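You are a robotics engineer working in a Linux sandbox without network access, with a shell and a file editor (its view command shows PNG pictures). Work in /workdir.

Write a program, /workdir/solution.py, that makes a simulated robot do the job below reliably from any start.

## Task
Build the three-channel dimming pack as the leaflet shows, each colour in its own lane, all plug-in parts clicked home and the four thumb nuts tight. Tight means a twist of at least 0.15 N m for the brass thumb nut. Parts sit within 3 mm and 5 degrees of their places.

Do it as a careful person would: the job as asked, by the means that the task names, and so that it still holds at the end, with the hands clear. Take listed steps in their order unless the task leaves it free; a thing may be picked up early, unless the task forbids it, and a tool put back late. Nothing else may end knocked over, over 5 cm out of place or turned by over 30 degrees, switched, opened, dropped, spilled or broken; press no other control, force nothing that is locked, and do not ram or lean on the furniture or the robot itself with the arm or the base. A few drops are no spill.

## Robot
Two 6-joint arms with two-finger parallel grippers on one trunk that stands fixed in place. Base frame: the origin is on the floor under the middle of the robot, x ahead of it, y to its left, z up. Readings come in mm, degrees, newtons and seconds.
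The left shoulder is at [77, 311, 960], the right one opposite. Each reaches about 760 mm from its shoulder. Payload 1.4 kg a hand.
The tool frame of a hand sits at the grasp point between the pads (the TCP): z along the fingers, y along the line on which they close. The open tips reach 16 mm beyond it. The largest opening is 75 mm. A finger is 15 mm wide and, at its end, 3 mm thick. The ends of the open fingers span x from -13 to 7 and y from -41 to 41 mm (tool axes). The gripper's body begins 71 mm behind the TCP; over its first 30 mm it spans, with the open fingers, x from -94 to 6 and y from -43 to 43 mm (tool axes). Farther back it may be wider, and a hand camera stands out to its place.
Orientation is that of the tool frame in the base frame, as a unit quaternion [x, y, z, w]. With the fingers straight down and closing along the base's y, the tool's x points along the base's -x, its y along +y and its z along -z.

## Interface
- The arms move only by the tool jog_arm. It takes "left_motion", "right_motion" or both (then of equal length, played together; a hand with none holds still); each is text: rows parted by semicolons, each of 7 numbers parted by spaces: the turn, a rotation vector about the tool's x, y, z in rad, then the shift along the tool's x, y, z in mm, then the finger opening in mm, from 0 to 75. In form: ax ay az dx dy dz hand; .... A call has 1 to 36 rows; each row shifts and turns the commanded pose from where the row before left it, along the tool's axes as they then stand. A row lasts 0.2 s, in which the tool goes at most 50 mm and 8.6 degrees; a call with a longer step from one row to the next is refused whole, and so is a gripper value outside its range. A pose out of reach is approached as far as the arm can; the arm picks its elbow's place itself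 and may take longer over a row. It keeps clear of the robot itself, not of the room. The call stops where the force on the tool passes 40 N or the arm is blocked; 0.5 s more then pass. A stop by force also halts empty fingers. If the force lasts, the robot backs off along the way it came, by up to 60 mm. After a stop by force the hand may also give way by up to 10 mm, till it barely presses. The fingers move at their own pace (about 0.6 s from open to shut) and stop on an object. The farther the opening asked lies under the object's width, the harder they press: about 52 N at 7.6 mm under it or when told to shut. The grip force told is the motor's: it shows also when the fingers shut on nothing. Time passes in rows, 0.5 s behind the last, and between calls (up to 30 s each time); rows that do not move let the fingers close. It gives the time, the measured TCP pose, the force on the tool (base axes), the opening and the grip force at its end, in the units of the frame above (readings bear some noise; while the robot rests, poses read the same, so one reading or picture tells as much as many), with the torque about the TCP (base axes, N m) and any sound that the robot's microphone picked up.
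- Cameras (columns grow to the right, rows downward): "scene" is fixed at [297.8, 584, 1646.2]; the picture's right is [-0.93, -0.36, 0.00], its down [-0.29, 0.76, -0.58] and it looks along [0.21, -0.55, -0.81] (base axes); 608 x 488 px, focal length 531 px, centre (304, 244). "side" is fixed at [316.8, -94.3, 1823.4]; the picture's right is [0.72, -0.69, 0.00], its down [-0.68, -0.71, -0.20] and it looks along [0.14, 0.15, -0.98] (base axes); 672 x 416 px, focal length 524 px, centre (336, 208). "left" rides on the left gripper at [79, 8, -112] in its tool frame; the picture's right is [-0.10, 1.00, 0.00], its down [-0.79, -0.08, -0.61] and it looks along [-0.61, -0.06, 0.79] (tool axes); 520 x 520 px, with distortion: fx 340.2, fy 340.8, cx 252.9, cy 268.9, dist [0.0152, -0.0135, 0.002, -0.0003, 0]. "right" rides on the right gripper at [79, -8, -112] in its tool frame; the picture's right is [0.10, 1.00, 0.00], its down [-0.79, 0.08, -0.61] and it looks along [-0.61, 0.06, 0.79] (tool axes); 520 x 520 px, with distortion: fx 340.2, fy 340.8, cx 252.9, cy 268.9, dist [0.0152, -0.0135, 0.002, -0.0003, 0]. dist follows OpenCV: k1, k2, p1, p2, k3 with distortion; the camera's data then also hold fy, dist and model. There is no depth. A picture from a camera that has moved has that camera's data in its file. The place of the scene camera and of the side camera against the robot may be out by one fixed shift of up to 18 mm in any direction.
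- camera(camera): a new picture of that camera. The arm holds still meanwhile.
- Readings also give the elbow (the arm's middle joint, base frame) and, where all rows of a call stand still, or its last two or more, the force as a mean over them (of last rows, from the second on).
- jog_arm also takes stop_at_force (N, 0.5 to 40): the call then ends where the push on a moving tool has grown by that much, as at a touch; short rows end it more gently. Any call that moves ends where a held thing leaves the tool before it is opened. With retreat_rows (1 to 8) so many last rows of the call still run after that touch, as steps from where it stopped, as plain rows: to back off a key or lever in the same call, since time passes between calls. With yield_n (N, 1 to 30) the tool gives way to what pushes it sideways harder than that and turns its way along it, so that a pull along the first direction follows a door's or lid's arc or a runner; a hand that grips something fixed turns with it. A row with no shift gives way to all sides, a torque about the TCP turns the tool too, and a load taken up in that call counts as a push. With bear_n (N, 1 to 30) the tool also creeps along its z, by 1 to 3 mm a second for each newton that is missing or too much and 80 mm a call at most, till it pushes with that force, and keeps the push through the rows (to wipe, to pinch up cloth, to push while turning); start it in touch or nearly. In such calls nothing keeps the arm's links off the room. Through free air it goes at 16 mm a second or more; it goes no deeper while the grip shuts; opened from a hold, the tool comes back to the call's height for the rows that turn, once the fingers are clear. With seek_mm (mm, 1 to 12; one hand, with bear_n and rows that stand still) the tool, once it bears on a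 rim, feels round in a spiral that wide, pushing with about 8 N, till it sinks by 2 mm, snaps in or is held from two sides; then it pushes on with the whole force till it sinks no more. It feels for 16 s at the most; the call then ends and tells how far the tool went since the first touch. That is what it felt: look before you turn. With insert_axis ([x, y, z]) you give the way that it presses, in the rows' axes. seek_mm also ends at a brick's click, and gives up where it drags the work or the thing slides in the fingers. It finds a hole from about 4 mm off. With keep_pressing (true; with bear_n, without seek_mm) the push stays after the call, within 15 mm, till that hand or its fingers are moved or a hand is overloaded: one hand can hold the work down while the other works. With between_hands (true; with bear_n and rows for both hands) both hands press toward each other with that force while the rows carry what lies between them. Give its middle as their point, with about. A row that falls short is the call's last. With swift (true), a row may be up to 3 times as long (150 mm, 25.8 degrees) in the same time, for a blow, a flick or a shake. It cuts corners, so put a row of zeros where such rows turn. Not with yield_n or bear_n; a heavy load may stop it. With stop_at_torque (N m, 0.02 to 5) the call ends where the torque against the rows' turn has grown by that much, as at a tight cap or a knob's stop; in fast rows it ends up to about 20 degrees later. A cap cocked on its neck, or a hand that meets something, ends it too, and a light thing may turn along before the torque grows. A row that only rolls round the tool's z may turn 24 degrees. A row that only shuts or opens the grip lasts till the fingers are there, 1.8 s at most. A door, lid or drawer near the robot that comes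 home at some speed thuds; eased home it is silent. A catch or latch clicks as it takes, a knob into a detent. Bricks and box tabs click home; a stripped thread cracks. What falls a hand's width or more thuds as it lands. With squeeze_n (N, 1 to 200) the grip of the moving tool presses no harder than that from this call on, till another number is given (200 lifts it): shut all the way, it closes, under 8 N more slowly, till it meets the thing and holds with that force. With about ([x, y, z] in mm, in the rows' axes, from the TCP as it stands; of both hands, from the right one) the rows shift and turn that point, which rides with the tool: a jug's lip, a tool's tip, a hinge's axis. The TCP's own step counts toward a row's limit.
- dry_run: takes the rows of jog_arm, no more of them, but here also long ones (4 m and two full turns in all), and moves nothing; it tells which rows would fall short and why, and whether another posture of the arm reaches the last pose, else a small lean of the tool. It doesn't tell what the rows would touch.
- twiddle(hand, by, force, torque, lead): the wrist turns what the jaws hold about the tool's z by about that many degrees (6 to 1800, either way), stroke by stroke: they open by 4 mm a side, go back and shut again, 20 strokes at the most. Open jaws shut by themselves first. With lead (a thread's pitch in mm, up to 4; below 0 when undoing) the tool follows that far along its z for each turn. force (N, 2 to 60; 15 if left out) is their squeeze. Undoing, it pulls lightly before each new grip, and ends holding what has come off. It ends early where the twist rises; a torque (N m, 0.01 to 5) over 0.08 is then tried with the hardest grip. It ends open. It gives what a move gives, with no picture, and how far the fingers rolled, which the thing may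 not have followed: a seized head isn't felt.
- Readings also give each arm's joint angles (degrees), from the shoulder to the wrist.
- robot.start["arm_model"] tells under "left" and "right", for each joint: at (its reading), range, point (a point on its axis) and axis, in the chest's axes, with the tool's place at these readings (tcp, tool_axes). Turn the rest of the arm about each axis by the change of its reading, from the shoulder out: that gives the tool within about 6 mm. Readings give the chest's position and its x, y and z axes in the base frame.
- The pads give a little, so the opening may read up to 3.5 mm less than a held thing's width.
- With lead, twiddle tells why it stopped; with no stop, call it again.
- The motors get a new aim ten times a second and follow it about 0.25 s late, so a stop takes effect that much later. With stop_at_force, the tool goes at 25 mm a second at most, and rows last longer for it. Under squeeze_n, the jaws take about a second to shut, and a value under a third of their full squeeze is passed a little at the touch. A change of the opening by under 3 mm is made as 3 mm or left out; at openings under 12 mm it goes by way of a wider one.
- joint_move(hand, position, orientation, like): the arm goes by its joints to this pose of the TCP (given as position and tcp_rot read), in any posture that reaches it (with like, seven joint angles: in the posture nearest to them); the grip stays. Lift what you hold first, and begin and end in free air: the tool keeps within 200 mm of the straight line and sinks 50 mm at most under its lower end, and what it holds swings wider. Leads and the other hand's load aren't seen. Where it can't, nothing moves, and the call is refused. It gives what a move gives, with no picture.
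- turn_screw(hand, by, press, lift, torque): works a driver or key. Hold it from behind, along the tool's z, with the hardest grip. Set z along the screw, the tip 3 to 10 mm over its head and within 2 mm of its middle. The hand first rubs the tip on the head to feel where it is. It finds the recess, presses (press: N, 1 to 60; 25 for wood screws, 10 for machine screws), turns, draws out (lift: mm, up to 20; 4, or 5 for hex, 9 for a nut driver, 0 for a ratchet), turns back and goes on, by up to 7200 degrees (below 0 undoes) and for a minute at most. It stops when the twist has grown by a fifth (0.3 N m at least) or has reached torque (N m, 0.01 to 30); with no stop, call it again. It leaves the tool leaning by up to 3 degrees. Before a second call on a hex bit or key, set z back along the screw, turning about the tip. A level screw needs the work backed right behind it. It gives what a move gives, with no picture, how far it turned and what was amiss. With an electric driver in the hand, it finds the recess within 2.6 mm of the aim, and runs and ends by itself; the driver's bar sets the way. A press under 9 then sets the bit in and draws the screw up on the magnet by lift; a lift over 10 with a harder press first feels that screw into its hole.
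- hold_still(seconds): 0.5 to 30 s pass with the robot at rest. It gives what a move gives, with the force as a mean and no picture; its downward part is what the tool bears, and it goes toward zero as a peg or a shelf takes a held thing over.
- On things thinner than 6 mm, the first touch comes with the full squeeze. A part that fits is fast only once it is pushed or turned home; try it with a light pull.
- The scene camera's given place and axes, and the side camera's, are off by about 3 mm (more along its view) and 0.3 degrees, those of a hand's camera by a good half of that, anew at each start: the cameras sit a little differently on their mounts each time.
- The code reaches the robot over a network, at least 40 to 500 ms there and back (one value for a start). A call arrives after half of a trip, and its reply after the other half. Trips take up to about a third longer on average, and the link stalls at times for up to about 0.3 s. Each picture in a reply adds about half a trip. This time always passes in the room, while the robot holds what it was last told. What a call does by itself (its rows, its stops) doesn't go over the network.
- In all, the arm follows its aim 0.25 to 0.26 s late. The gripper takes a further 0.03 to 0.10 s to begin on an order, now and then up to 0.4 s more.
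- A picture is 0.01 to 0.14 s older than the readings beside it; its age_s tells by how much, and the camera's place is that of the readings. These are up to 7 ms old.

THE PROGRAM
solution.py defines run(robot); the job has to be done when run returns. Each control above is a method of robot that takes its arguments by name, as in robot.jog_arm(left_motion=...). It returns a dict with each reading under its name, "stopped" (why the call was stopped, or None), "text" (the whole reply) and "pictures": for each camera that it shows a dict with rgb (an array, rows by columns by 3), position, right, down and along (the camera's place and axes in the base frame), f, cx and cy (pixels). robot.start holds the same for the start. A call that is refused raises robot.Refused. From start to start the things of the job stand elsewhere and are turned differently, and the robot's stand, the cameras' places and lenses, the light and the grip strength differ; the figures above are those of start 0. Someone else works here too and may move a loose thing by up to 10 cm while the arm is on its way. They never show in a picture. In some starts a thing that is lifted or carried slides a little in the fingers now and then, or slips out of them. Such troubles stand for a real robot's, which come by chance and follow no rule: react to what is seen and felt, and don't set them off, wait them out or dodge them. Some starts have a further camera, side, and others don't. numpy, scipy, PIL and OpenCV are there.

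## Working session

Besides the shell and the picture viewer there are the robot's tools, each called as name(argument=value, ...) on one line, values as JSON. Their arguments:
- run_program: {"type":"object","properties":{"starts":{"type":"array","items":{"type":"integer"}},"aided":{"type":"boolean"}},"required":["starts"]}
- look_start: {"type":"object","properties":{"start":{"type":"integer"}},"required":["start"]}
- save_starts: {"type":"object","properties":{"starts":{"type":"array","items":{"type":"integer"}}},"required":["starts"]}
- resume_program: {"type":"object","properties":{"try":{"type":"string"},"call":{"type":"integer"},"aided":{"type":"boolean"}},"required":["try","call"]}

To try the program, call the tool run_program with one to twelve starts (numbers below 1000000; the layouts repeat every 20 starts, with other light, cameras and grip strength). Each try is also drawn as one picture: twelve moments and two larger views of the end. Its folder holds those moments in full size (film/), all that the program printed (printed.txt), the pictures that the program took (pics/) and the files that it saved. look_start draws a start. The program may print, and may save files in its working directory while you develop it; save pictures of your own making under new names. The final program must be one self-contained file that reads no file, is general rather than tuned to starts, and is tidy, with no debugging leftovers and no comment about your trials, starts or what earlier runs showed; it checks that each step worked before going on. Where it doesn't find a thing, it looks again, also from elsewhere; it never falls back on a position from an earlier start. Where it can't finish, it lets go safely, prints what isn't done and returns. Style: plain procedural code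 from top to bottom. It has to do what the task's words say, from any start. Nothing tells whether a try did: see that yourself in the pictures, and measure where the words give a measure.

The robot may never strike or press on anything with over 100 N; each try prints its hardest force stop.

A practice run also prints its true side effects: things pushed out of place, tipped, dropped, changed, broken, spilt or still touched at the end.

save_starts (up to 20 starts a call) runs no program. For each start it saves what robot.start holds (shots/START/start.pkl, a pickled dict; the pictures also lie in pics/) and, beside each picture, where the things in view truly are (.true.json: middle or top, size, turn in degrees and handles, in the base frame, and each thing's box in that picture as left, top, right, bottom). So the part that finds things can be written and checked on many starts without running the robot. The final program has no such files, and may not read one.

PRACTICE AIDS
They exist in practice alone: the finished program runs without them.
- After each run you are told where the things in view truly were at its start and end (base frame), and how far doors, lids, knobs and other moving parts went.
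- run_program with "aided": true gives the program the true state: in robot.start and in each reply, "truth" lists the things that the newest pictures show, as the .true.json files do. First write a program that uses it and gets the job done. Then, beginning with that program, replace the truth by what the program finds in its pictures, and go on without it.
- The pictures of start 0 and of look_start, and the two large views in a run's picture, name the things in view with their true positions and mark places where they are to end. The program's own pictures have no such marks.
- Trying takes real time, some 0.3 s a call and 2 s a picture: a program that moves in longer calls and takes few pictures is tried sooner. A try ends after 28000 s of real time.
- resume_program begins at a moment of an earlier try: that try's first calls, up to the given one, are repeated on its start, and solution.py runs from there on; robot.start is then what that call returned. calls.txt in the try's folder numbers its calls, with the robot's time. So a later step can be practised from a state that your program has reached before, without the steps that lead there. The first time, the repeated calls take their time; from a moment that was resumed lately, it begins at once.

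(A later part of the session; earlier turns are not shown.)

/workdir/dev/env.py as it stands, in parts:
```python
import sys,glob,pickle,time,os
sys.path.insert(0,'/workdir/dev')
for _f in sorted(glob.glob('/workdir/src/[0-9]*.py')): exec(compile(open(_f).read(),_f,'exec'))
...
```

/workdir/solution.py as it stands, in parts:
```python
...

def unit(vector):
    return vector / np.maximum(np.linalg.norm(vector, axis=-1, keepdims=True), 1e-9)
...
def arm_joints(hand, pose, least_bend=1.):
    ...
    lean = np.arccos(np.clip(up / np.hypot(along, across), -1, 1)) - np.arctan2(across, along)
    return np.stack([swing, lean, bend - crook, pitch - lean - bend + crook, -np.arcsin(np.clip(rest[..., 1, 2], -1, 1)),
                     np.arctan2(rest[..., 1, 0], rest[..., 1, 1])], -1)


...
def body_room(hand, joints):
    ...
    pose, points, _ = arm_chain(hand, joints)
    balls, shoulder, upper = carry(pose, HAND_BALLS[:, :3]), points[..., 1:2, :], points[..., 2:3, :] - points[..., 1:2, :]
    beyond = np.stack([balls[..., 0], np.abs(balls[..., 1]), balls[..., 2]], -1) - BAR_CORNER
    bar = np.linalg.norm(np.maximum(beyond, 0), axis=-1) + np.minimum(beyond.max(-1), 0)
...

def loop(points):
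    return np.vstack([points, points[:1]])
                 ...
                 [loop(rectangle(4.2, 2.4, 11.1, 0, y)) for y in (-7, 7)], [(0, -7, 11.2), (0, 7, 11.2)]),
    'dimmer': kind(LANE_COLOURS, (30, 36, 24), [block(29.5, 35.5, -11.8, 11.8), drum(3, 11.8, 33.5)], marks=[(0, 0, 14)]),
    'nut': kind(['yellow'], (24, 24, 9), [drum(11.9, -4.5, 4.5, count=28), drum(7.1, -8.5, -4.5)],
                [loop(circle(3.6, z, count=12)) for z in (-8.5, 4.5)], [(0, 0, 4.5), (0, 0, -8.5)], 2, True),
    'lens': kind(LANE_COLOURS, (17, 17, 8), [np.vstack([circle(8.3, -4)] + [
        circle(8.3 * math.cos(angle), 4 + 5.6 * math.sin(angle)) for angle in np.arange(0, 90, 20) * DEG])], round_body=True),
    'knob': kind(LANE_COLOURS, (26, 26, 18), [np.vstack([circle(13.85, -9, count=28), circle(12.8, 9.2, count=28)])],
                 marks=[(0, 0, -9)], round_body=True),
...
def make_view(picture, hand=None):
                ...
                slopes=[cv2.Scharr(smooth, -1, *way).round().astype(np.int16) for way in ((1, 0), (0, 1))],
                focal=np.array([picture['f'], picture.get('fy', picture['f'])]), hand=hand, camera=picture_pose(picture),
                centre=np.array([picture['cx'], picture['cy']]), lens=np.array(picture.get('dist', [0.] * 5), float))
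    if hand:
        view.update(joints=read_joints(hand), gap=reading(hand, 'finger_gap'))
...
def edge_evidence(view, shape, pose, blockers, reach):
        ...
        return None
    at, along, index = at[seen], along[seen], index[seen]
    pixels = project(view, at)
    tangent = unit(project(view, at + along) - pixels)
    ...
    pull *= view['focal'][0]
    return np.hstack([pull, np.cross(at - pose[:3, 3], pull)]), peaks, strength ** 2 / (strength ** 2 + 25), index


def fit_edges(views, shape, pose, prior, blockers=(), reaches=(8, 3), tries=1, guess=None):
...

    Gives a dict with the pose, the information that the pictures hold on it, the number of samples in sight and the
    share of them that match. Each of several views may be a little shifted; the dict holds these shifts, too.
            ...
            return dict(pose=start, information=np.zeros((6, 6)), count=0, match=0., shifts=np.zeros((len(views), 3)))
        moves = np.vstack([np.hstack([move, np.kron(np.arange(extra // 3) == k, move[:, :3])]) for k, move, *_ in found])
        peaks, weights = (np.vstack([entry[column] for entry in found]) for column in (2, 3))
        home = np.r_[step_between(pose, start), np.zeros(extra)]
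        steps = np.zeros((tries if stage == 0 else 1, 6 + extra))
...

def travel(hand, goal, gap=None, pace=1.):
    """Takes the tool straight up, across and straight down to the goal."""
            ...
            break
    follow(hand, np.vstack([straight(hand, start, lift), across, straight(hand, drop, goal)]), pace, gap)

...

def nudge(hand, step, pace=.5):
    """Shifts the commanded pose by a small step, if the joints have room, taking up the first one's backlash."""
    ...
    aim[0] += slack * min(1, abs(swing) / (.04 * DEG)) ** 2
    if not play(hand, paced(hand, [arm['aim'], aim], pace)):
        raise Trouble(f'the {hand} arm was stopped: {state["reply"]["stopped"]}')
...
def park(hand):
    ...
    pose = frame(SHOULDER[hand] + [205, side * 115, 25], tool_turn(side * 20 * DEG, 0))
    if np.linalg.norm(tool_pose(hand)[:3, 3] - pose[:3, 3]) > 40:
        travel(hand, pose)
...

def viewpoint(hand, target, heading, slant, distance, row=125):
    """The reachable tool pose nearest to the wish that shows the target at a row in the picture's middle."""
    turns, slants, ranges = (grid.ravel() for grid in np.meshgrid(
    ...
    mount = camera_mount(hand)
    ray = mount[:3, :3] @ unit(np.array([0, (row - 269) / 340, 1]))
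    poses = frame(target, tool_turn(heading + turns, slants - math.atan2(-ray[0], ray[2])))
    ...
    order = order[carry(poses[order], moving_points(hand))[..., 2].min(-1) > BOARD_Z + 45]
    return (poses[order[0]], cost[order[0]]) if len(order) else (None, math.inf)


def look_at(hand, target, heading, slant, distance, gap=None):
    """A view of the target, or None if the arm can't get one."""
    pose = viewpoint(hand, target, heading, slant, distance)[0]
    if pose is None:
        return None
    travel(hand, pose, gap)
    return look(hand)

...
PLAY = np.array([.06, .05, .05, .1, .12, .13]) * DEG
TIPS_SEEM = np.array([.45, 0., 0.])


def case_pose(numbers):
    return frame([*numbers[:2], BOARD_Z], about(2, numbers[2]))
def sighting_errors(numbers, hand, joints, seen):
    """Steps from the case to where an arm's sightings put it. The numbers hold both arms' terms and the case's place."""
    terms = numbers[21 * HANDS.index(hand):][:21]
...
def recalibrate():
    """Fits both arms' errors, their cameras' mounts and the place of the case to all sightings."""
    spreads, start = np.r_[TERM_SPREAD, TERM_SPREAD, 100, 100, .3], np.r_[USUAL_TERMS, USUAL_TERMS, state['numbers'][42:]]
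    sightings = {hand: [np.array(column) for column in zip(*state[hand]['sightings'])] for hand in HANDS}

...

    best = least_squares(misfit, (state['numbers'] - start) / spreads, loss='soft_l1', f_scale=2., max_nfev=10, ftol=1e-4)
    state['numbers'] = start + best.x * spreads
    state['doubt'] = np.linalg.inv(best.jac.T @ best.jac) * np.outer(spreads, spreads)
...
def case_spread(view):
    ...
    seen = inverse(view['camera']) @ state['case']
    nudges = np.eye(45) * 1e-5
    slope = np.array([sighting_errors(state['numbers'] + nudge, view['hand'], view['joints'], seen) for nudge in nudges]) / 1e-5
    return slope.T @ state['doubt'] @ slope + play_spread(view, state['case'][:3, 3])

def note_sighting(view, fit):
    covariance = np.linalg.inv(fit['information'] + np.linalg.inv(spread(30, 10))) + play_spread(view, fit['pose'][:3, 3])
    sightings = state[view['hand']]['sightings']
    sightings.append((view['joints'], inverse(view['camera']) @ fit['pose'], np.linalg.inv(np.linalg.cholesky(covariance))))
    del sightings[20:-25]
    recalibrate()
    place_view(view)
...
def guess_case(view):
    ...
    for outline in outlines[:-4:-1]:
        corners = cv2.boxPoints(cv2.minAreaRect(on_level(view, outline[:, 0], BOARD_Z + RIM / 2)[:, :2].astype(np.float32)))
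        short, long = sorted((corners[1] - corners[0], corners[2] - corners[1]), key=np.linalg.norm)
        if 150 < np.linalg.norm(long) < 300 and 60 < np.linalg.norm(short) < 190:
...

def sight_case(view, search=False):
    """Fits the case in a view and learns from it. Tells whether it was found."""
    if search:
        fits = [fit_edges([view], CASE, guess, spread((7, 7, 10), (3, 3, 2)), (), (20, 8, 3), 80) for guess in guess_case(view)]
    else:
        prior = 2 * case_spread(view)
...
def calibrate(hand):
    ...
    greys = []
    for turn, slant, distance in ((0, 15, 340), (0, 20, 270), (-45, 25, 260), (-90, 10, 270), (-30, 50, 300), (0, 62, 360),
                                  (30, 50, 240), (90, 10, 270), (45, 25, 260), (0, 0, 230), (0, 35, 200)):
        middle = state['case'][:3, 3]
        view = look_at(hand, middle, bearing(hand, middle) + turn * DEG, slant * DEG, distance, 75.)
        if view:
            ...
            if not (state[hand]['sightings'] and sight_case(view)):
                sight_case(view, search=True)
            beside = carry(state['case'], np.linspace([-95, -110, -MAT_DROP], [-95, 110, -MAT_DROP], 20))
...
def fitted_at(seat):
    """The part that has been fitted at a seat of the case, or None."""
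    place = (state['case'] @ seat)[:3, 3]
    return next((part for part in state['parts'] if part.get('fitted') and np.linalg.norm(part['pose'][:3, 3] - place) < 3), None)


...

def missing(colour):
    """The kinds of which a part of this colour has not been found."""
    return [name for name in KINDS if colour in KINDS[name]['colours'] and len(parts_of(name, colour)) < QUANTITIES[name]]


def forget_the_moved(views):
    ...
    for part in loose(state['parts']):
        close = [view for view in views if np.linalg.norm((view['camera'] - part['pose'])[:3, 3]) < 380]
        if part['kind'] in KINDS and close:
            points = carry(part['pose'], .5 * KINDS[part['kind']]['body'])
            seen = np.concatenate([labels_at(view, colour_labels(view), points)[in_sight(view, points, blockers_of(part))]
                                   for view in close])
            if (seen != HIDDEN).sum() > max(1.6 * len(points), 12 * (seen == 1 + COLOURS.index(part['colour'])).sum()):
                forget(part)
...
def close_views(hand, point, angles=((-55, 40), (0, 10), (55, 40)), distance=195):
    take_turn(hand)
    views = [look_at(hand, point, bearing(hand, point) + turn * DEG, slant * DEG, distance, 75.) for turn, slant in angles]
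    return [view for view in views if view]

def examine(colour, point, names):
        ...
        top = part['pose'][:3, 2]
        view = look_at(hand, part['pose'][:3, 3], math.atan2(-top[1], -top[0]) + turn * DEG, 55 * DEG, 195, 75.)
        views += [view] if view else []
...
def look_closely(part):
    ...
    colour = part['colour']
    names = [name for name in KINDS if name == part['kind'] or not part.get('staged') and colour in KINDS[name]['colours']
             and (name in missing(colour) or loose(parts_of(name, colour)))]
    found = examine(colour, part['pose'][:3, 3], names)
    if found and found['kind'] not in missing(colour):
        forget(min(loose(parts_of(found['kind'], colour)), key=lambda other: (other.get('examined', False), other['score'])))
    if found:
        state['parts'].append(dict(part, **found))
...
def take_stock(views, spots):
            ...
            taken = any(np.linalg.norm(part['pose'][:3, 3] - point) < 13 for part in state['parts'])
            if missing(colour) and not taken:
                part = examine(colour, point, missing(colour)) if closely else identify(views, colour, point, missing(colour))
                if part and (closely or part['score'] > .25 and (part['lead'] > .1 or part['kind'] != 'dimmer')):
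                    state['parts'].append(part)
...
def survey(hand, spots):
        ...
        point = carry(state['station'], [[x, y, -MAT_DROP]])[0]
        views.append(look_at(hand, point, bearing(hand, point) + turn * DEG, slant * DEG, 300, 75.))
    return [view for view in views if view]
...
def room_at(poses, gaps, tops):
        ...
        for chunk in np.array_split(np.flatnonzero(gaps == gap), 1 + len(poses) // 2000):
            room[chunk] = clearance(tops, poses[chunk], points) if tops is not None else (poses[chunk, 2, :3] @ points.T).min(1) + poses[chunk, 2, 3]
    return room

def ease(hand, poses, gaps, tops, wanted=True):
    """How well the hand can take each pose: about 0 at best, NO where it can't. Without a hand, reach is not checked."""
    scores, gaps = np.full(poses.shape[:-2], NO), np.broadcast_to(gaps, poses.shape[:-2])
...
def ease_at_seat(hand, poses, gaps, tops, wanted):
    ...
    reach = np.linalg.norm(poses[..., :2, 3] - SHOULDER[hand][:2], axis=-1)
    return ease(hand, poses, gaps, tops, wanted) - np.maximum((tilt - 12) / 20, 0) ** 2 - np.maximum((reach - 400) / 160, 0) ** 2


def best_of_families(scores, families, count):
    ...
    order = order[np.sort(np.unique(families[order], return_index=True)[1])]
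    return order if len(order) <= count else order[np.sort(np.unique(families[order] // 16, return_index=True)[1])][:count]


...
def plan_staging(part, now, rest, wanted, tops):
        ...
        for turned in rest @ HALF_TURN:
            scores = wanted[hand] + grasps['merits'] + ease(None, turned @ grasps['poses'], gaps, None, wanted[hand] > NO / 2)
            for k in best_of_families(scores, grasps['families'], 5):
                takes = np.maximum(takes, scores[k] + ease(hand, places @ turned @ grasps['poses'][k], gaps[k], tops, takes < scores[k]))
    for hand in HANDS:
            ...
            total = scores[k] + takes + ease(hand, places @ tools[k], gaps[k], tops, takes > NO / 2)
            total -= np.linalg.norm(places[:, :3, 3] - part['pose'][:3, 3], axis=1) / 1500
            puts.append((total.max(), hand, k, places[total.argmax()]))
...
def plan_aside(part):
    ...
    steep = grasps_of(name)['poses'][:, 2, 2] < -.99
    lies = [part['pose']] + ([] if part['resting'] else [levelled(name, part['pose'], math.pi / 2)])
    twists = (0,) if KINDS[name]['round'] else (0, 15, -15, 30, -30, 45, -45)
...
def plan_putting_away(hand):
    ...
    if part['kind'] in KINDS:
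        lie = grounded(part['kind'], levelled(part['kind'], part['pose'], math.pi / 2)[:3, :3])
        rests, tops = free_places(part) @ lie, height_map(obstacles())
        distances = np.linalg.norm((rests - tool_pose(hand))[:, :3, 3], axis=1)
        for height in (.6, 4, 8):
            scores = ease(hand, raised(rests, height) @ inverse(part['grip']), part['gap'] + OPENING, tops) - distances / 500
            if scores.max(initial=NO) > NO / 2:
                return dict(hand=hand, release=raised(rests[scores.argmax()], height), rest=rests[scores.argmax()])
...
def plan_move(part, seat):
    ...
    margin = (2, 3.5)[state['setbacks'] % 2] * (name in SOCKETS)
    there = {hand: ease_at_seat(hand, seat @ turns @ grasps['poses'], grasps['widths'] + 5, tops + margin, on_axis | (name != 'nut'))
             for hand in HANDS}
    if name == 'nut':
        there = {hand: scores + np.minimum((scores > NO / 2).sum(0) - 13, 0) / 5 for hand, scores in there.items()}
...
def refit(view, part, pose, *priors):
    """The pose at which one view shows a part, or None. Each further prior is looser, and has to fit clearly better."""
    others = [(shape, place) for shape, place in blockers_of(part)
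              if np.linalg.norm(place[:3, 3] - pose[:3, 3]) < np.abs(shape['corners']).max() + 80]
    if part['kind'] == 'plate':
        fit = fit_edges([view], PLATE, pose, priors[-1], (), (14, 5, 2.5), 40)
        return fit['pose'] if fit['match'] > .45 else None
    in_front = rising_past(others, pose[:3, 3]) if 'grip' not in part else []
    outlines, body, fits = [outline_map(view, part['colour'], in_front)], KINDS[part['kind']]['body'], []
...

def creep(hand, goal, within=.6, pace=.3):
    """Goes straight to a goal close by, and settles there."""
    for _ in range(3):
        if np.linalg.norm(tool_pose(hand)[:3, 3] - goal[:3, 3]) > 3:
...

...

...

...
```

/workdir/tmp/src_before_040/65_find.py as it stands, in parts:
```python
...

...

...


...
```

```bash
cd /workdir; python3 dev/build.py; cp solution.py tmp/before_tidy.py; cat > /tmp/e.py <<'E'
import sys; sys.path.insert(0,'/workdir/dev'); from sub import sub
sub('10','''def unit(vector):''','''def apart(first, second):
    """The distance between the origins of two poses."""
    return np.linalg.norm(first[..., :3, 3] - second[..., :3, 3], axis=-1)


def unit(vector):''')
sub('20','''    return np.stack([swing, lean, bend - crook, pitch - lean - bend + crook, -np.arcsin(np.clip(rest[..., 1, 2], -1, 1)),
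                     np.arctan2(rest[..., 1, 0], rest[..., 1, 1])], -1)
''','''    bank, roll = -np.arcsin(np.clip(rest[..., 1, 2], -1, 1)), np.arctan2(rest[..., 1, 0], rest[..., 1, 1])
    return np.stack([swing, lean, bend - crook, pitch - lean - bend + crook, bank, roll], -1)
''')
sub('20','''    balls, shoulder, upper = carry(pose, HAND_BALLS[:, :3]), points[..., 1:2, :], points[..., 2:3, :] - points[..., 1:2, :]
''','''    balls, shoulder = carry(pose, HAND_BALLS[:, :3]), points[..., 1:2, :]
    upper = points[..., 2:3, :] - shoulder
''')
sub('45','''[block(29.5, 35.5, -11.8, 11.8), drum(3, 11.8, 33.5)], marks=[(0, 0, 14)]),''','''[block(29.5, 35.5, -11.8, 11.8), drum(3, 11.8, 33.5)],
                   marks=[(0, 0, 14)]),''')
sub('45','''    'lens': kind(LANE_COLOURS, (17, 17, 8), [np.vstack([circle(8.3, -4)] + [
        circle(8.3 * math.cos(angle), 4 + 5.6 * math.sin(angle)) for angle in np.arange(0, 90, 20) * DEG])], round_body=True),
''','''    'lens': kind(LANE_COLOURS, (17, 17, 8), [np.vstack([circle(8.3, -4), dome(8.3, 4, 5.6)])], round_body=True),
''')
sub('40','''def loop(points):''','''def dome(radius, bottom, height):
    angles = np.arange(0, 90, 20) * DEG
    return np.vstack([circle(radius * math.cos(angle), bottom + height * math.sin(angle)) for angle in angles])


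def loop(points):''')
sub('50','''                focal=np.array([picture['f'], picture.get('fy', picture['f'])]), hand=hand, camera=picture_pose(picture),
''','''                hand=hand, camera=picture_pose(picture),
                focal=np.array([picture['f'], picture.get('fy', picture['f'])]),
''')
sub('50','''        moves = np.vstack([np.hstack([move, np.kron(np.arange(extra // 3) == k, move[:, :3])]) for k, move, *_ in found])
''','''        moves = np.vstack([np.hstack([move, np.kron(np.arange(extra // 3) == k, move[:, :3])])
                           for k, move, *_ in found])
''')
sub('50','''    at, along, index = at[seen], along[seen], index[seen]
''','''    at, along = at[seen], along[seen]
''')
sub('50',"strength ** 2 / (strength ** 2 + 25), index\n","strength ** 2 / (strength ** 2 + 25)\n")
sub('50','''Gives a dict with the pose''','''Gives a dict with the pose''')
sub('60','''"""Steps from the case to where an arm's sightings put it. The numbers hold both arms' terms and the case's place."""''','''"""Steps from the case to where an arm's sightings put it. The numbers are both arms' terms and the case's place."""''')
sub('60','''    spreads, start = np.r_[TERM_SPREAD, TERM_SPREAD, 100, 100, .3], np.r_[USUAL_TERMS, USUAL_TERMS, state['numbers'][42:]]
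''','''    spreads = np.r_[TERM_SPREAD, TERM_SPREAD, 100, 100, .3]
    start = np.r_[USUAL_TERMS, USUAL_TERMS, state['numbers'][42:]]
''')
sub('60','''    best = least_squares(misfit, (state['numbers'] - start) / spreads, loss='soft_l1', f_scale=2., max_nfev=10, ftol=1e-4)
''','''    guess = (state['numbers'] - start) / spreads
    best = least_squares(misfit, guess, loss='soft_l1', f_scale=2., max_nfev=10, ftol=1e-4)
''')
sub('60','''    nudges = np.eye(45) * 1e-5
    slope = np.array([sighting_errors(state['numbers'] + nudge, view['hand'], view['joints'], seen) for nudge in nudges]) / 1e-5
''','''    varied = state['numbers'] + np.eye(45) * 1e-5
    slope = np.array([sighting_errors(numbers, view['hand'], view['joints'], seen) for numbers in varied]) / 1e-5
''')
sub('60','''    covariance = np.linalg.inv(fit['information'] + np.linalg.inv(spread(30, 10))) + play_spread(view, fit['pose'][:3, 3])
    sightings = state[view['hand']]['sightings']
    sightings.append((view['joints'], inverse(view['camera']) @ fit['pose'], np.linalg.inv(np.linalg.cholesky(covariance))))
    del sightings[20:-25]
''','''    covariance = np.linalg.inv(fit['information'] + np.linalg.inv(spread(30, 10)))
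    weights = np.linalg.inv(np.linalg.cholesky(covariance + play_spread(view, fit['pose'][:3, 3])))
    state[view['hand']]['sightings'].append((view['joints'], inverse(view['camera']) @ fit['pose'], weights))
''')
sub('60','''        corners = cv2.boxPoints(cv2.minAreaRect(on_level(view, outline[:, 0], BOARD_Z + RIM / 2)[:, :2].astype(np.float32)))
''','''        points = on_level(view, outline[:, 0], BOARD_Z + RIM / 2)
        corners = cv2.boxPoints(cv2.minAreaRect(points[:, :2].astype(np.float32)))
''')
sub('60','''        fits = [fit_edges([view], CASE, guess, spread((7, 7, 10), (3, 3, 2)), (), (20, 8, 3), 80) for guess in guess_case(view)]
''','''        prior = spread((7, 7, 10), (3, 3, 2))
        fits = [fit_edges([view], CASE, guess, prior, (), (20, 8, 3), 80) for guess in guess_case(view)]
''')
sub('60','''def sight_case(view, search=False):
    """Fits the case in a view and learns from it. Tells whether it was found."""
    if search:''','''def sight_case(view, anywhere=False):
    """Fits the case in a view and learns from it. Tells whether it was found."""
    if anywhere:''')
sub('60',"sight_case(view, search=True)","sight_case(view, anywhere=True)")
sub('60','''    for turn, slant, distance in ((0, 15, 340), (0, 20, 270), (-45, 25, 260), (-90, 10, 270), (-30, 50, 300), (0, 62, 360),
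                                  (30, 50, 240), (90, 10, 270), (45, 25, 260), (0, 0, 230), (0, 35, 200)):
''','''    for turn, slant, distance in CALIBRATION_VIEWS:
''')
sub('60','''TIPS_SEEM = np.array([.45, 0., 0.])
''','''TIPS_SEEM = np.array([.45, 0., 0.])
CALIBRATION_VIEWS = ((0, 15, 340), (0, 20, 270), (-45, 25, 260), (-90, 10, 270), (-30, 50, 300), (0, 62, 360),
                     (30, 50, 240), (90, 10, 270), (45, 25, 260), (0, 0, 230), (0, 35, 200))
''')
sub('65','''        masks = dict(white=(cool > -.38) & (np.abs(warm - .11) < .14) & ((cool - warm < -.2) & (green > .3) | (green > 1.35)),
''','''        pale = (cool - warm < -.2) & (green > .3) | (green > 1.35)
        masks = dict(white=(cool > -.38) & (np.abs(warm - .11) < .14) & pale,
''')
sub('65',"""and where something else may hide that outline.""","""and where something else may hide it.""")
sub('65','''def fit_outlines(views, maps, body, poses, prior):''','''def outline_evidence(view, outlines, body, poses, shifts):
    """For points round the silhouette at each pose: how a step moves them, their distances and their weights."""
    corners = carry(poses, body)
    tips = np.take_along_axis(corners, (project(view, corners) @ OUTWARD.T).argmax(1)[..., None], 1)
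    points = np.concatenate([(tips * share + np.roll(tips, 1, 1) * (1 - share)) for share in (.2, .5, .8)], 1)
    lengths = np.tile(np.linalg.norm(tips - np.roll(tips, 1, 1), axis=-1) + 2, 3)
    local = carry(inverse(view['camera']), points + shifts[:, None])
    found = sample(outlines, project(view, points + shifts[:, None]))
    slopes, depths = found[..., 1:3], local[..., 2:]
    pull = np.concatenate([slopes, -(slopes * local[..., :2]).sum(-1, keepdims=True) / depths], -1)
    pull = pull * view['focal'][0] / depths @ view['camera'][:3, :3].T
    moves = np.concatenate([pull, np.cross(points - poses[:, None, :3, 3], pull)], -1)
    return moves, found[..., 0], (found[..., 3] < .5) * lengths / lengths.sum(1, keepdims=True)


def fit_outlines(views, maps, body, poses, prior):''')
s=open('/workdir/src/65_find.py').read()
a=s.index("        moves, errors, seen = [], [], []\n"); b=s.index("        nearness = 1 /")
s=s[:a]+'''        found = [outline_evidence(view, maps[k], body, poses, shifts[:, k]) for k, view in enumerate(views)]
        moves = np.concatenate([np.concatenate([move, np.kron(np.arange(len(views)) == k, move[..., :3])], -1)
                                for k, (move, *_) in enumerate(found)], 1)
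        errors, seen = (np.concatenate([entry[column] for entry in found], 1) for column in (1, 2))
'''+s[b:]
open('/workdir/src/65_find.py','w').write(s)
sub('65','''        steps = np.linalg.solve(weighted @ moves + firmness + damping, (home @ firmness)[..., None] - weighted @ errors[..., None])[..., 0]
''','''        wanted = (home @ firmness)[..., None] - weighted @ errors[..., None]
        steps = np.linalg.solve(weighted @ moves + firmness + damping, wanted)[..., 0]
        poses, shifts = nudged(poses, steps[:, :6]), shifts + steps[:, 6:].reshape(shifts.shape)
''')
sub('65','''        poses, shifts, start = nudged(poses, steps[:, :6])[order], (shifts + steps[:, 6:].reshape(shifts.shape))[order], start[order]
''','''        poses, shifts, start = poses[order], shifts[order], start[order]
''')
sub('65','''tool=frame(-shift) @ view['tool']) for view, shift in zip(views, shifts)]''','''tool=frame(-shift) @ view['tool'])
            for view, shift in zip(views, shifts)]''')
sub('65','''    axis = np.cross(target, up)
    return pose @ frame(turn=rotation(unit(axis) * math.asin(np.linalg.norm(axis)))) if up @ target > math.cos(within) else None
''','''    if up @ target <= math.cos(within):
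        return None
    axis = np.cross(target, up)
    return pose @ frame(turn=rotation(unit(axis) * math.asin(np.linalg.norm(axis))))
''')
sub('65',"def levelled(name, pose, within=7 * DEG):","def levelled(name, pose, within=math.pi / 2):")
sub('70',"levelled(name, part['pose'], math.pi / 2)","levelled(name, part['pose'])")
sub('70',"levelled(part['kind'], part['pose'], math.pi / 2)","levelled(part['kind'], part['pose'])")
sub('65',"""(KINDS[name]['round'] or alike.all()) and np.linalg.norm(first[:3, 3] - second[:3, 3]) < 6""","""(KINDS[name]['round'] or alike.all()) and apart(first, second) < 6""")
sub('65','''def rising_past(blockers, point):''','''def blockers_near(point, part=None):
    return [(shape, pose) for shape, pose in blockers_of(part)
            if np.linalg.norm(pose[:3, 3] - point) < np.abs(shape['corners']).max() + 80]


def rising_past(blockers, point):''')
sub('65','''    others = [(shape, pose) for shape, pose in blockers_of() if np.linalg.norm(pose[:3, 3] - point) < np.abs(shape['corners']).max() + 80]
''','''    others = blockers_near(point)
''')
sub('75','''    others = [(shape, place) for shape, place in blockers_of(part)
              if np.linalg.norm(place[:3, 3] - pose[:3, 3]) < np.abs(shape['corners']).max() + 80]
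''','')
sub('75','''    in_front = rising_past''','''    others = blockers_near(pose[:3, 3], part)
    in_front = rising_past''')
sub('65','''        kept = []
        for pose, shifts, misfit in zip(*fit_outlines(views, maps, KINDS[name]['body'], frame(point, LIES), spread(10, 40))):
''','''        kept, fits = [], fit_outlines(views, maps, KINDS[name]['body'], frame(point, LIES), spread(10, 40))
        for pose, shifts, misfit in zip(*fits):
''')
sub('65','''    found.sort(key=lambda part: -part['score'])
    rivals = [part['score'] for part in found if part['kind'] != found[0]['kind'] or part['pose'][:3, 2] @ found[0]['pose'][:3, 2] < .8]
    return dict(found[0], lead=found[0]['score'] - max(rivals, default=-1))
''','''    best = max(found, key=lambda part: part['score'])
    rivals = [part for part in found if part['kind'] != best['kind'] or part['pose'][:3, 2] @ best['pose'][:3, 2] < .8]
    return dict(best, lead=best['score'] - max((part['score'] for part in rivals), default=-1))
''')
sub('65',"where the views agree on something that is not known yet. Clearest first.","where the views agree on something not yet known. Clearest first.")
sub('65','''        votes[labels_at(view, paint_out(view, colour_labels(view).copy(), known, 4), points), np.arange(len(points))] += 1
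''','''        labels = paint_out(view, colour_labels(view).copy(), known, 4)
        votes[labels_at(view, labels, points), np.arange(len(points))] += 1
''')
sub('65','''            rest = (np.linalg.norm((places - middle)[:, :2], axis=1) > (17 if colour == 'yellow' else 25)) & (share < share.max())
''','''            far = np.linalg.norm((places - middle)[:, :2], axis=1) > (17 if colour == 'yellow' else 25)
            rest = far & (share < share.max())
''')
sub('68','''    place = (state['case'] @ seat)[:3, 3]
    return next((part for part in state['parts'] if part.get('fitted') and np.linalg.norm(part['pose'][:3, 3] - place) < 3), None)
''','''    place = state['case'] @ seat
    return next((part for part in state['parts'] if part.get('fitted') and apart(part['pose'], place) < 3), None)
''')
sub('68','''    return [name for name in KINDS if colour in KINDS[name]['colours'] and len(parts_of(name, colour)) < QUANTITIES[name]]
''','''    return [name for name in kinds_in(colour) if len(parts_of(name, colour)) < QUANTITIES[name]]
''')
sub('68','''def missing(colour):''','''def kinds_in(colour):
    return [name for name in KINDS if colour in KINDS[name]['colours']]


def missing(colour):''')
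sub('68','''np.linalg.norm((view['camera'] - part['pose'])[:3, 3]) < 380]''','''apart(view['camera'], part['pose']) < 380]''')
sub('68','''            points = carry(part['pose'], .5 * KINDS[part['kind']]['body'])
            seen = np.concatenate([labels_at(view, colour_labels(view), points)[in_sight(view, points, blockers_of(part))]
                                   for view in close])
''','''            points, others = carry(part['pose'], .5 * KINDS[part['kind']]['body']), blockers_of(part)
            seen = np.concatenate([labels_at(view, colour_labels(view), points)[in_sight(view, points, others)]
                                   for view in close])
''')
sub('68','''    views = [look_at(hand, point, bearing(hand, point) + turn * DEG, slant * DEG, distance, 75.) for turn, slant in angles]
''','''    heading = bearing(hand, point)
    views = [look_at(hand, point, heading + turn * DEG, slant * DEG, distance) for turn, slant in angles]
''')
sub('68',"55 * DEG, 195, 75.)","55 * DEG, 195)")
sub('68',"slant * DEG, 300, 75.))","slant * DEG, 300))")
sub('60',"slant * DEG, distance, 75.)","slant * DEG, distance)")
sub('55','''def look_at(hand, target, heading, slant, distance, gap=None):
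    """A view of the target, or None if the arm can't get one."""
    pose = viewpoint(hand, target, heading, slant, distance)[0]
    if pose is None:
        return None
    travel(hand, pose, gap)
''','''def look_at(hand, target, heading, slant, distance):
    """A view of the target with the fingers wide open, or None if the arm can't get one."""
    pose = viewpoint(hand, target, heading, slant, distance)
    if pose is None:
        return None
    travel(hand, pose, 75.)
''')
sub('55',"    return (poses[order[0]], cost[order[0]]) if len(order) else (None, math.inf)","    return poses[order[0]] if len(order) else None")
sub('55','''def viewpoint(hand, target, heading, slant, distance, row=125):
    """The reachable tool pose nearest to the wish that shows the target at a row in the picture's middle."""''','''def viewpoint(hand, target, heading, slant, distance):
    """The reachable tool pose nearest to the wish that shows the target in the picture's free upper half."""''')
sub('55',"unit(np.array([0, (row - 269) / 340, 1]))","unit(np.array([0, -.4235, 1]))")
sub('55',"def travel(hand, goal, gap=None, pace=1.):","def travel(hand, goal, gap=None):")
sub('55',"straight(hand, drop, goal)]), pace, gap)","straight(hand, drop, goal)]), gap=gap)")
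sub('55',"def nudge(hand, step, pace=.5):","def nudge(hand, step):")
sub('55',"paced(hand, [arm['aim'], aim], pace)):","paced(hand, [arm['aim'], aim], .5)):")
sub('55',"np.linalg.norm(tool_pose(hand)[:3, 3] - pose[:3, 3]) > 40","apart(tool_pose(hand), pose) > 40")
sub('75',"def creep(hand, goal, within=.6, pace=.3):","def creep(hand, goal, within):")
sub('75',"np.linalg.norm(tool_pose(hand)[:3, 3] - goal[:3, 3]) > 3:","apart(tool_pose(hand), goal) > 3:")
sub('75',"goal), pace, learn=.7)","goal), .3, learn=.7)")
sub('68','''    names = [name for name in KINDS if name == part['kind'] or not part.get('staged') and colour in KINDS[name]['colours']
             and (name in missing(colour) or loose(parts_of(name, colour)))]
''','''    names = [name for name in kinds_in(colour) if name in missing(colour) or loose(parts_of(name, colour))]
''')
sub('68',"    found = examine(colour, part['pose'][:3, 3], names)","    found = examine(colour, part['pose'][:3, 3], [part['kind']] if part.get('staged') else names)")
sub('68','''        forget(min(loose(parts_of(found['kind'], colour)), key=lambda other: (other.get('examined', False), other['score'])))
''','''        surplus = loose(parts_of(found['kind'], colour))
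        forget(min(surplus, key=lambda other: (other.get('examined', False), other['score'])))
''')
sub('68','''            if missing(colour) and not taken:
                part = examine(colour, point, missing(colour)) if closely else identify(views, colour, point, missing(colour))
''','''            names = missing(colour)
            if names and not taken:
                part = examine(colour, point, names) if closely else identify(views, colour, point, names)
''')
sub('70','''            room[chunk] = clearance(tops, poses[chunk], points) if tops is not None else (poses[chunk, 2, :3] @ points.T).min(1) + poses[chunk, 2, 3]
''','''            if tops is None:
                room[chunk] = (poses[chunk, 2, :3] @ points.T).min(1) + poses[chunk, 2, 3]
            else:
                room[chunk] = clearance(tops, poses[chunk], points)
''')
sub('70',"Without a hand, reach is not checked.","With no hand, reach isn't checked.")
sub('70','''    return ease(hand, poses, gaps, tops, wanted) - np.maximum((tilt - 12) / 20, 0) ** 2 - np.maximum((reach - 400) / 160, 0) ** 2
''','''    drawback = np.maximum((tilt - 12) / 20, 0) ** 2 + np.maximum((reach - 400) / 160, 0) ** 2
    return ease(hand, poses, gaps, tops, wanted) - drawback
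''')
sub('70','''    return order if len(order) <= count else order[np.sort(np.unique(families[order] // 16, return_index=True)[1])][:count]
''','''    if len(order) > count:
        order = order[np.sort(np.unique(families[order] // 16, return_index=True)[1])]
    return order[:count]
''')
sub('70','''            scores = wanted[hand] + grasps['merits'] + ease(None, turned @ grasps['poses'], gaps, None, wanted[hand] > NO / 2)
''','''            poses = turned @ grasps['poses']
            scores = wanted[hand] + grasps['merits'] + ease(None, poses, gaps, None, wanted[hand] > NO / 2)
''')
sub('70',"ease(hand, places @ turned @ grasps['poses'][k], gaps[k], tops, takes < scores[k]))","ease(hand, places @ poses[k], gaps[k], tops, takes < scores[k]))")
sub('70',"total -= np.linalg.norm(places[:, :3, 3] - part['pose'][:3, 3], axis=1) / 1500","total -= apart(places, part['pose']) / 1500")
sub('70','''        distances = np.linalg.norm((rests - tool_pose(hand))[:, :3, 3], axis=1)
''','')
sub('70','''            scores = ease(hand, raised(rests, height) @ inverse(part['grip']), part['gap'] + OPENING, tops) - distances / 500
''','''            tools = raised(rests, height) @ inverse(part['grip'])
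            scores = ease(hand, tools, part['gap'] + OPENING, tops) - apart(rests, tool_pose(hand)) / 500
''')
sub('70','''    there = {hand: ease_at_seat(hand, seat @ turns @ grasps['poses'], grasps['widths'] + 5, tops + margin, on_axis | (name != 'nut'))
             for hand in HANDS}
''','''    seated, wanted = seat @ turns @ grasps['poses'], on_axis | (name != 'nut')
    there = {hand: ease_at_seat(hand, seated, grasps['widths'] + 5, tops + margin, wanted) for hand in HANDS}
''')
sub('75','''    rows = [paced(hand, [state[hand]['aim'], top + state[hand]['droop']], .4), paced(hand, np.vstack([top, joints]) + lag, .13)]
    if not play(hand, np.vstack(rows)):
''','''    run_up = paced(hand, [state[hand]['aim'], top + state[hand]['droop']], .4)
    if not play(hand, np.vstack([run_up, paced(hand, np.vstack([top, joints]) + lag, .13)])):
''')
sub('86','''    runs = [(j - i + 4 * crooks[i:j].min(), i, j) for i in range(72) for j in range(i + 7, i + STROKE_STEPS + 2) if able[i:j].all()]
''','''    runs = [(j - i + 4 * crooks[i:j].min(), i, j)
            for i in range(72) for j in range(i + 7, i + STROKE_STEPS + 2) if able[i:j].all()]
''')
sub('88','''                guesses = [guess @ inverse(PLATE_SEAT) for guess in guess_plate(view)] if fitted_at(PLATE_SEAT) else guess_case(view)
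''','''                if fitted_at(PLATE_SEAT):
                    guesses = [guess @ inverse(PLATE_SEAT) for guess in guess_plate(view)]
                else:
                    guesses = guess_case(view)
''')
sub('88','''    hooks = frame([[HOOK_ROOM - 63.3 + HOOK_DEPTH * math.tan(tilt), 0, RIM - HOOK_DEPTH] for tilt in tilts], tool_turn(0., tilts))
    hooks = hooks @ frame([-FINGER_EDGE, 0, -FINGER[0, 0]])
    start, end = state['case'], state['case'] @ frame([-distance, 0, 0])
    scores = {hand: ease(hand, start @ hooks, 75., height_map(obstacles(), 1)) + ease(hand, end @ hooks, 75., None) for hand in HANDS}
''','''    tips = [[HOOK_ROOM - INNER_WALL + HOOK_DEPTH * math.tan(tilt), 0, RIM - HOOK_DEPTH] for tilt in tilts]
    hooks = frame(tips, tool_turn(0., tilts)) @ frame([-FINGER_EDGE, 0, -FINGER[0, 0]])
    start, end, tops = state['case'], state['case'] @ frame([-distance, 0, 0]), height_map(obstacles(), 1)
    scores = {hand: ease(hand, start @ hooks, 75., tops) + ease(hand, end @ hooks, 75., None) for hand in HANDS}
''')
sub('88',"WORKING_X, LONGEST_PULL, HOOK_DEPTH, HOOK_ROOM = 410., 140., 15., 6.","WORKING_X, LONGEST_PULL, INNER_WALL, HOOK_DEPTH, HOOK_ROOM = 410., 140., 63.3, 15., 6.")
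sub('88',"np.linalg.norm(step_between(end, state['case'])[:3]) > 20","apart(end, state['case']) > 20")
sub('90',"np.linalg.norm((part['pose'] - goal)[:3, 3])))","apart(part['pose'], goal)))")
sub('90','''            if not any(move_aside(other) for other in [part, *neighbours(part, 75)][::-1 if part['blocked'] > 1 else 1]):
''','''            crowd = [part, *neighbours(part, 75)]
            if not any(move_aside(other) for other in (crowd if part['blocked'] == 1 else reversed(crowd))):
''')
sub('90','''    modules = [(name, colour if name == 'dimmer' else KINDS[name]['colours'][0], frame([x, y, KINDS[name]['size'][2] / 2]))
               for name, (x, *_) in SOCKETS.items() for y, colour in lanes]
''','''    alike = {'outlet': 'white', 'fuse': 'yellow'}
    modules = [(name, alike.get(name, colour), frame([x, y, KINDS[name]['size'][2] / 2]))
               for name, (x, *_) in SOCKETS.items() for y, colour in lanes]
''')
E
python3 /tmp/e.py; python3 dev/build.py; grep -n '.\{121,\}' solution.py; cat dev/build.py
```

```text
2227 lines
2278 lines
"""build.py [extra files]: with extra files, lines starting with '#D ' become live debugging code; without, they are dropped."""
import glob,sys,re
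def source(): return ''.join(open(f).read() for f in sorted(glob.glob('/workdir/src/[0-9]*.py')))
if __name__=='__main__':
    s=source()
    s=re.sub(r'(?m)^(\s*?)#D ',r'\1',s) if sys.argv[1:] else re.sub(r'(?m)^ *#D .*\n','',s)
    for f in sys.argv[1:]: s+='\n\n'+open(f).read()
    open('/workdir/solution.py','w').write(s.rstrip('\n')+'\n'); print(s.count('\n'),'lines')
```

```bash
cd /workdir/dev; cat > reg.py <<'E'
import sys,re,pickle,glob
src=open(sys.argv[1]).read(); out=[]
ck=open('/workdir/dev/ck.py').read().split('\n')
exec(compile(src,'solution','exec')); exec('\n'.join(ck[4:]))
run='039_start112'; load(run,312)
lines=[l for l in open(f'/workdir/runs/{run}/log.txt') if '  examined' in l and 'None' not in l][::5]
for l in lines:
    m=re.search(r' v(\d+)\]   examined (\w+) (\w+) \[(.*?)\].* (\d) views',l); n=int(m[1]); views=[loadview(run,i) for i in range(n-int(m[5])+1,n+1)]
    p=carry(state['case'],[[float(x) for x in m[4].split()]])[0]
    r=identify(views,m[2],p+2,[k for k in KINDS if m[2] in KINDS[k]['colours']]); out+=[r['pose'],r['score'],r['lead']]
    q=refit(views[1],r,r['pose'],spread(2,2),spread(3,5)); out.append(q if q is not None else 0)
load(run,312)
for name,colour,seat in leaflet():
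    if name!='plate' and loose(parts_of(name,colour)) and seat[1,3]>50:
        part=loose(parts_of(name,colour))[0]; pl=plan_move(part,state['case']@seat); out+=[pl['score'],pl['grasp'],pl.get('seat',pl.get('release'))] if pl else [0]
        pl=plan_aside(part); out+=[pl['score'],pl['release']] if pl else [0]
        v=viewpoint('left',part['pose'][:3,3],.3,.4,200); v=v[0] if isinstance(v,tuple) else v; out.append(0 if v is None else v)
views=[loadview(run,i) for i in range(106,127)]; state['parts']=state['parts'][:8]; out+=[p for c,p in spots_on_table(views)]
load(run,312); v=loadview(run,10); out.append(case_spread(v)); sight_case(v); out.append(state['numbers']); out+=guess_case(v); sight_case(v,True); out.append(state['numbers'])
out.append(KINDS['lens']['shape']['corners']); out+=[s for *_,s in leaflet()]; print([x[:2] for x in leaflet()][:10])
pickle.dump(out,open(sys.argv[2],'wb'))
E
python3 reg.py ../tmp/before_tidy.py /tmp/r1.pkl & python3 reg.py ../solution.py /tmp/r2.pkl; wait; python3 -c "
import pickle,numpy as np
a,b=(pickle.load(open(f'/tmp/r{i}.pkl','rb')) for i in (1,2)); print(len(a),len(b),max(np.abs(np.array(x)-y).max() for x,y in zip(a,b)))"
cat > lint.py <<'E'
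import ast,sys,builtins,re
src=open('/workdir/solution.py').read(); tree=ast.parse(src)
top=set()
for n in tree.body:
    if isinstance(n,(ast.FunctionDef,ast.ClassDef)): top.add(n.name)
    elif isinstance(n,ast.Assign): top|={x.id for t in n.targets for x in ast.walk(t) if isinstance(x,ast.Name)}
    elif isinstance(n,(ast.Import,ast.ImportFrom)): top|={(a.asname or a.name) for a in n.names}
used={x.id for x in ast.walk(tree) if isinstance(x,ast.Name) and isinstance(x.ctx,ast.Load)}
print('unused top',top-used)
for f in tree.body:
    if isinstance(f,ast.FunctionDef):
        st={x.id for x in ast.walk(f) if isinstance(x,ast.Name) and isinstance(x.ctx,ast.Store)}|{a.arg for x in ast.walk(f) if isinstance(x,ast.arguments) for a in x.args+[y for y in (x.vararg,x.kwarg) if y]}|{x.name for x in ast.walk(f) if isinstance(x,(ast.FunctionDef,ast.ExceptHandler)) and x is not f and x.name}
        ld={x.id for x in ast.walk(f) if isinstance(x,ast.Name) and isinstance(x.ctx,ast.Load)}
        if st-ld-{'_'}: print(f.name,'unused',st-ld-{'_'})
        if ld-st-top-set(dir(builtins)): print(f.name,'UNDEFINED',ld-st-top-set(dir(builtins)))
        if st&top: print(f.name,'shadows',st&top)
E
python3 lint.py
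```

```text
[('outlet', 'white'), ('outlet', 'white'), ('outlet', 'white'), ('fuse', 'yellow'), ('fuse', 'yellow'), ('fuse', 'yellow'), ('dimmer', 'red'), ('dimmer', 'green'), ('dimmer', 'blue'), ('plate', 'black')]
[('outlet', 'white'), ('outlet', 'white'), ('outlet', 'white'), ('fuse', 'yellow'), ('fuse', 'yellow'), ('fuse', 'yellow'), ('dimmer', 'red'), ('dimmer', 'green'), ('dimmer', 'blue'), ('plate', 'black')]
139 139 0.0034160733949875066
unused top {'run'}
arm_chain shadows {'swing'}
arm_joints shadows {'swing'}
follow shadows {'drag'}
nudge shadows {'swing'}
outline_map shadows {'hidden'}
line_up unused {'off'}
swing shadows {'drag'}
tighten shadows {'drag'}
```

```bash
cd /workdir; grep -B32 "STRIP" runs/039_start102/log.txt | cut -c1-100 | awk '{printf "%s %s %s %s %s %s | ", $1,$4,$7,$8,$9,$10}'; echo;  grep -B32 "STRIP" runs/039_start105/log.txt | cut -c1-100 | awk '{printf "%s %s %s %s %s %s | ", $1,$4,$7,$8,$9,$10}'; echo; grep -c crack runs/039_start10[25]/log.txt
cat > /tmp/e.py <<'E'
import sys,re; sys.path.insert(0,'/workdir/dev'); from sub import sub
def ren(f,a,b):
    p=[x for x in __import__('glob').glob(f'/workdir/src/{f}*')][0]; s=open(p).read(); open(p,'w').write(re.sub(a,b,s))
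ren('86',r'\bswing\(','sweep(')
ren('88',r'\bdrag\(','slide(')
ren('70',r'\bhidden\(','sight_blocked('); ren('75',r'\bhidden\(','sight_blocked(')
sub('75','''        now, off = sight_seat(hand, seat)
        seen = nudged(seen, step_between(seen, now) / min(count, 2))
        #D log('    line_up miss',miss/U6,'off',off/U6)
''','''        seen = nudged(seen, step_between(seen, sight_seat(hand, seat)[0]) / min(count, 2))
        #D log('    line_up miss',miss/U6,'off',step_between(seen,tool_pose(hand)@part['grip'])/U6)
''')
sub('90',"except (Trouble, state['robot'].Refused) as trouble:","except (Trouble, ValueError, state['robot'].Refused) as trouble:")
E
python3 /tmp/e.py; python3 dev/build.py; python3 dev/lint.py; grep -n '.\{121,\}' solution.py
```

```text
[1964 twist 0.02] J6 28.0  | [1966 end 0.12] [0.06, 0.06, 0.15] | [1970 twist 0.16] J6 29.2  | [1971 twist 0.24] J6 26.2  | [1972 twist 0.22] J6 23.0  | [1973 twist 0.12] J6 19.7  | [1976 end 0.27] [0.05, 0.03, 0.15] | [1978 case n 175 [-0.83 -0.17 | [1978 refit 0.21] match 0.56 n | [1978 nut [ 0.16 -1.35 1.62] | [1980 twist 0.27] J6 29.8  | [1981 twist 0.3] J6 27.5  | [1982 twist 0.33] J6 25.2  | [1984 twist 0.32] J6 23.2  | [1985 twist 0.29] J6 20.8  | [1986 twist 0.24] J6 18.1  | [1987 twist 0.16] J6 14.7  | [1988 twist 0.14] J6 11.2  | [1989 twist 0.19] J6 8.3  | [1990 twist 0.35] J6 6.6  | [1992 twist 0.39] J6 4.9  | [1993 twist 0.4] J6 3.4  | [1996 twist 0.41] J6 0.2  | [1997 twist 0.48] J6 -2.8  | [1998 twist 0.46] J6 -6.0  | [1999 twist 0.46] J6 -9.7  | [2000 twist 0.26] J6 -13.9  | [2002 twist 0.21] J6 -18.5  | [2003 twist 0.23] J6 -23.3  | [2004 twist 0.34] J6 -27.2  | [2005 twist 0.31] J6 -30.7  | [2006 twist -0.03] J6 -36.4  | [2006 STRIP     | 
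[2343 end 1.94] [-0.02, -0.18, 0.05] | [2346 case n 172 [-0.53 -0.05 | [2346 refit 0.19] match 0.62 n | [2346 nut [ 0.7 0.23 -0.93] | [2352 end 1.69] [-0.02, 0.08, 0.08] | [2358 twist 0.04] J6 29.3  | [2361 end 1.48] [0.08, 0.02, 0.11] | [2366 twist 0.19] J6 30.0  | [2367 twist 0.3] J6 27.0  | [2369 twist 0.24] J6 23.9  | [2370 twist 0.31] J6 21.3  | [2372 twist 0.34] J6 18.6  | [2373 twist 0.37] J6 15.6  | [2374 twist 0.27] J6 12.4  | [2376 twist 0.22] J6 8.6  | [2377 twist 0.21] J6 4.9  | [2379 twist 0.32] J6 1.9  | [2380 twist 0.41] J6 -0.5  | [2382 twist 0.4] J6 -2.6  | [2386 twist 0.49] J6 -6.3  | [2387 twist 0.51] J6 -9.8  | [2388 twist 0.45] J6 -13.9  | [2390 twist 0.47] J6 -18.3  | [2392 twist 0.29] J6 -23.3  | [2393 twist 0.15] J6 -29.0  | [2394 twist 0.31] J6 -33.7  | [2396 twist 0.48] J6 -37.4  | [2397 twist 0.57] J6 -41.1  | [2399 twist 0.46] J6 -45.3  | [2400 twist 0.34] J6 -50.0  | [2402 twist 0.24] J6 -55.3  | [2403 twist 0.13] J6 -61.1  | [2403 STRIP     | 
runs/039_start102/log.txt:0
runs/039_start105/log.txt:0
2277 lines
unused top {'run'}
```

```bash
cd /workdir; python3 dev/build.py dev/hooks.py dev/x6.py; python3 -c "import ast;ast.parse(open('solution.py').read())"; df -h . | tail -1; du -sh runs
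```

```text
2381 lines
/dev/vda        252G   15G   67G  18% /
13G	runs
```

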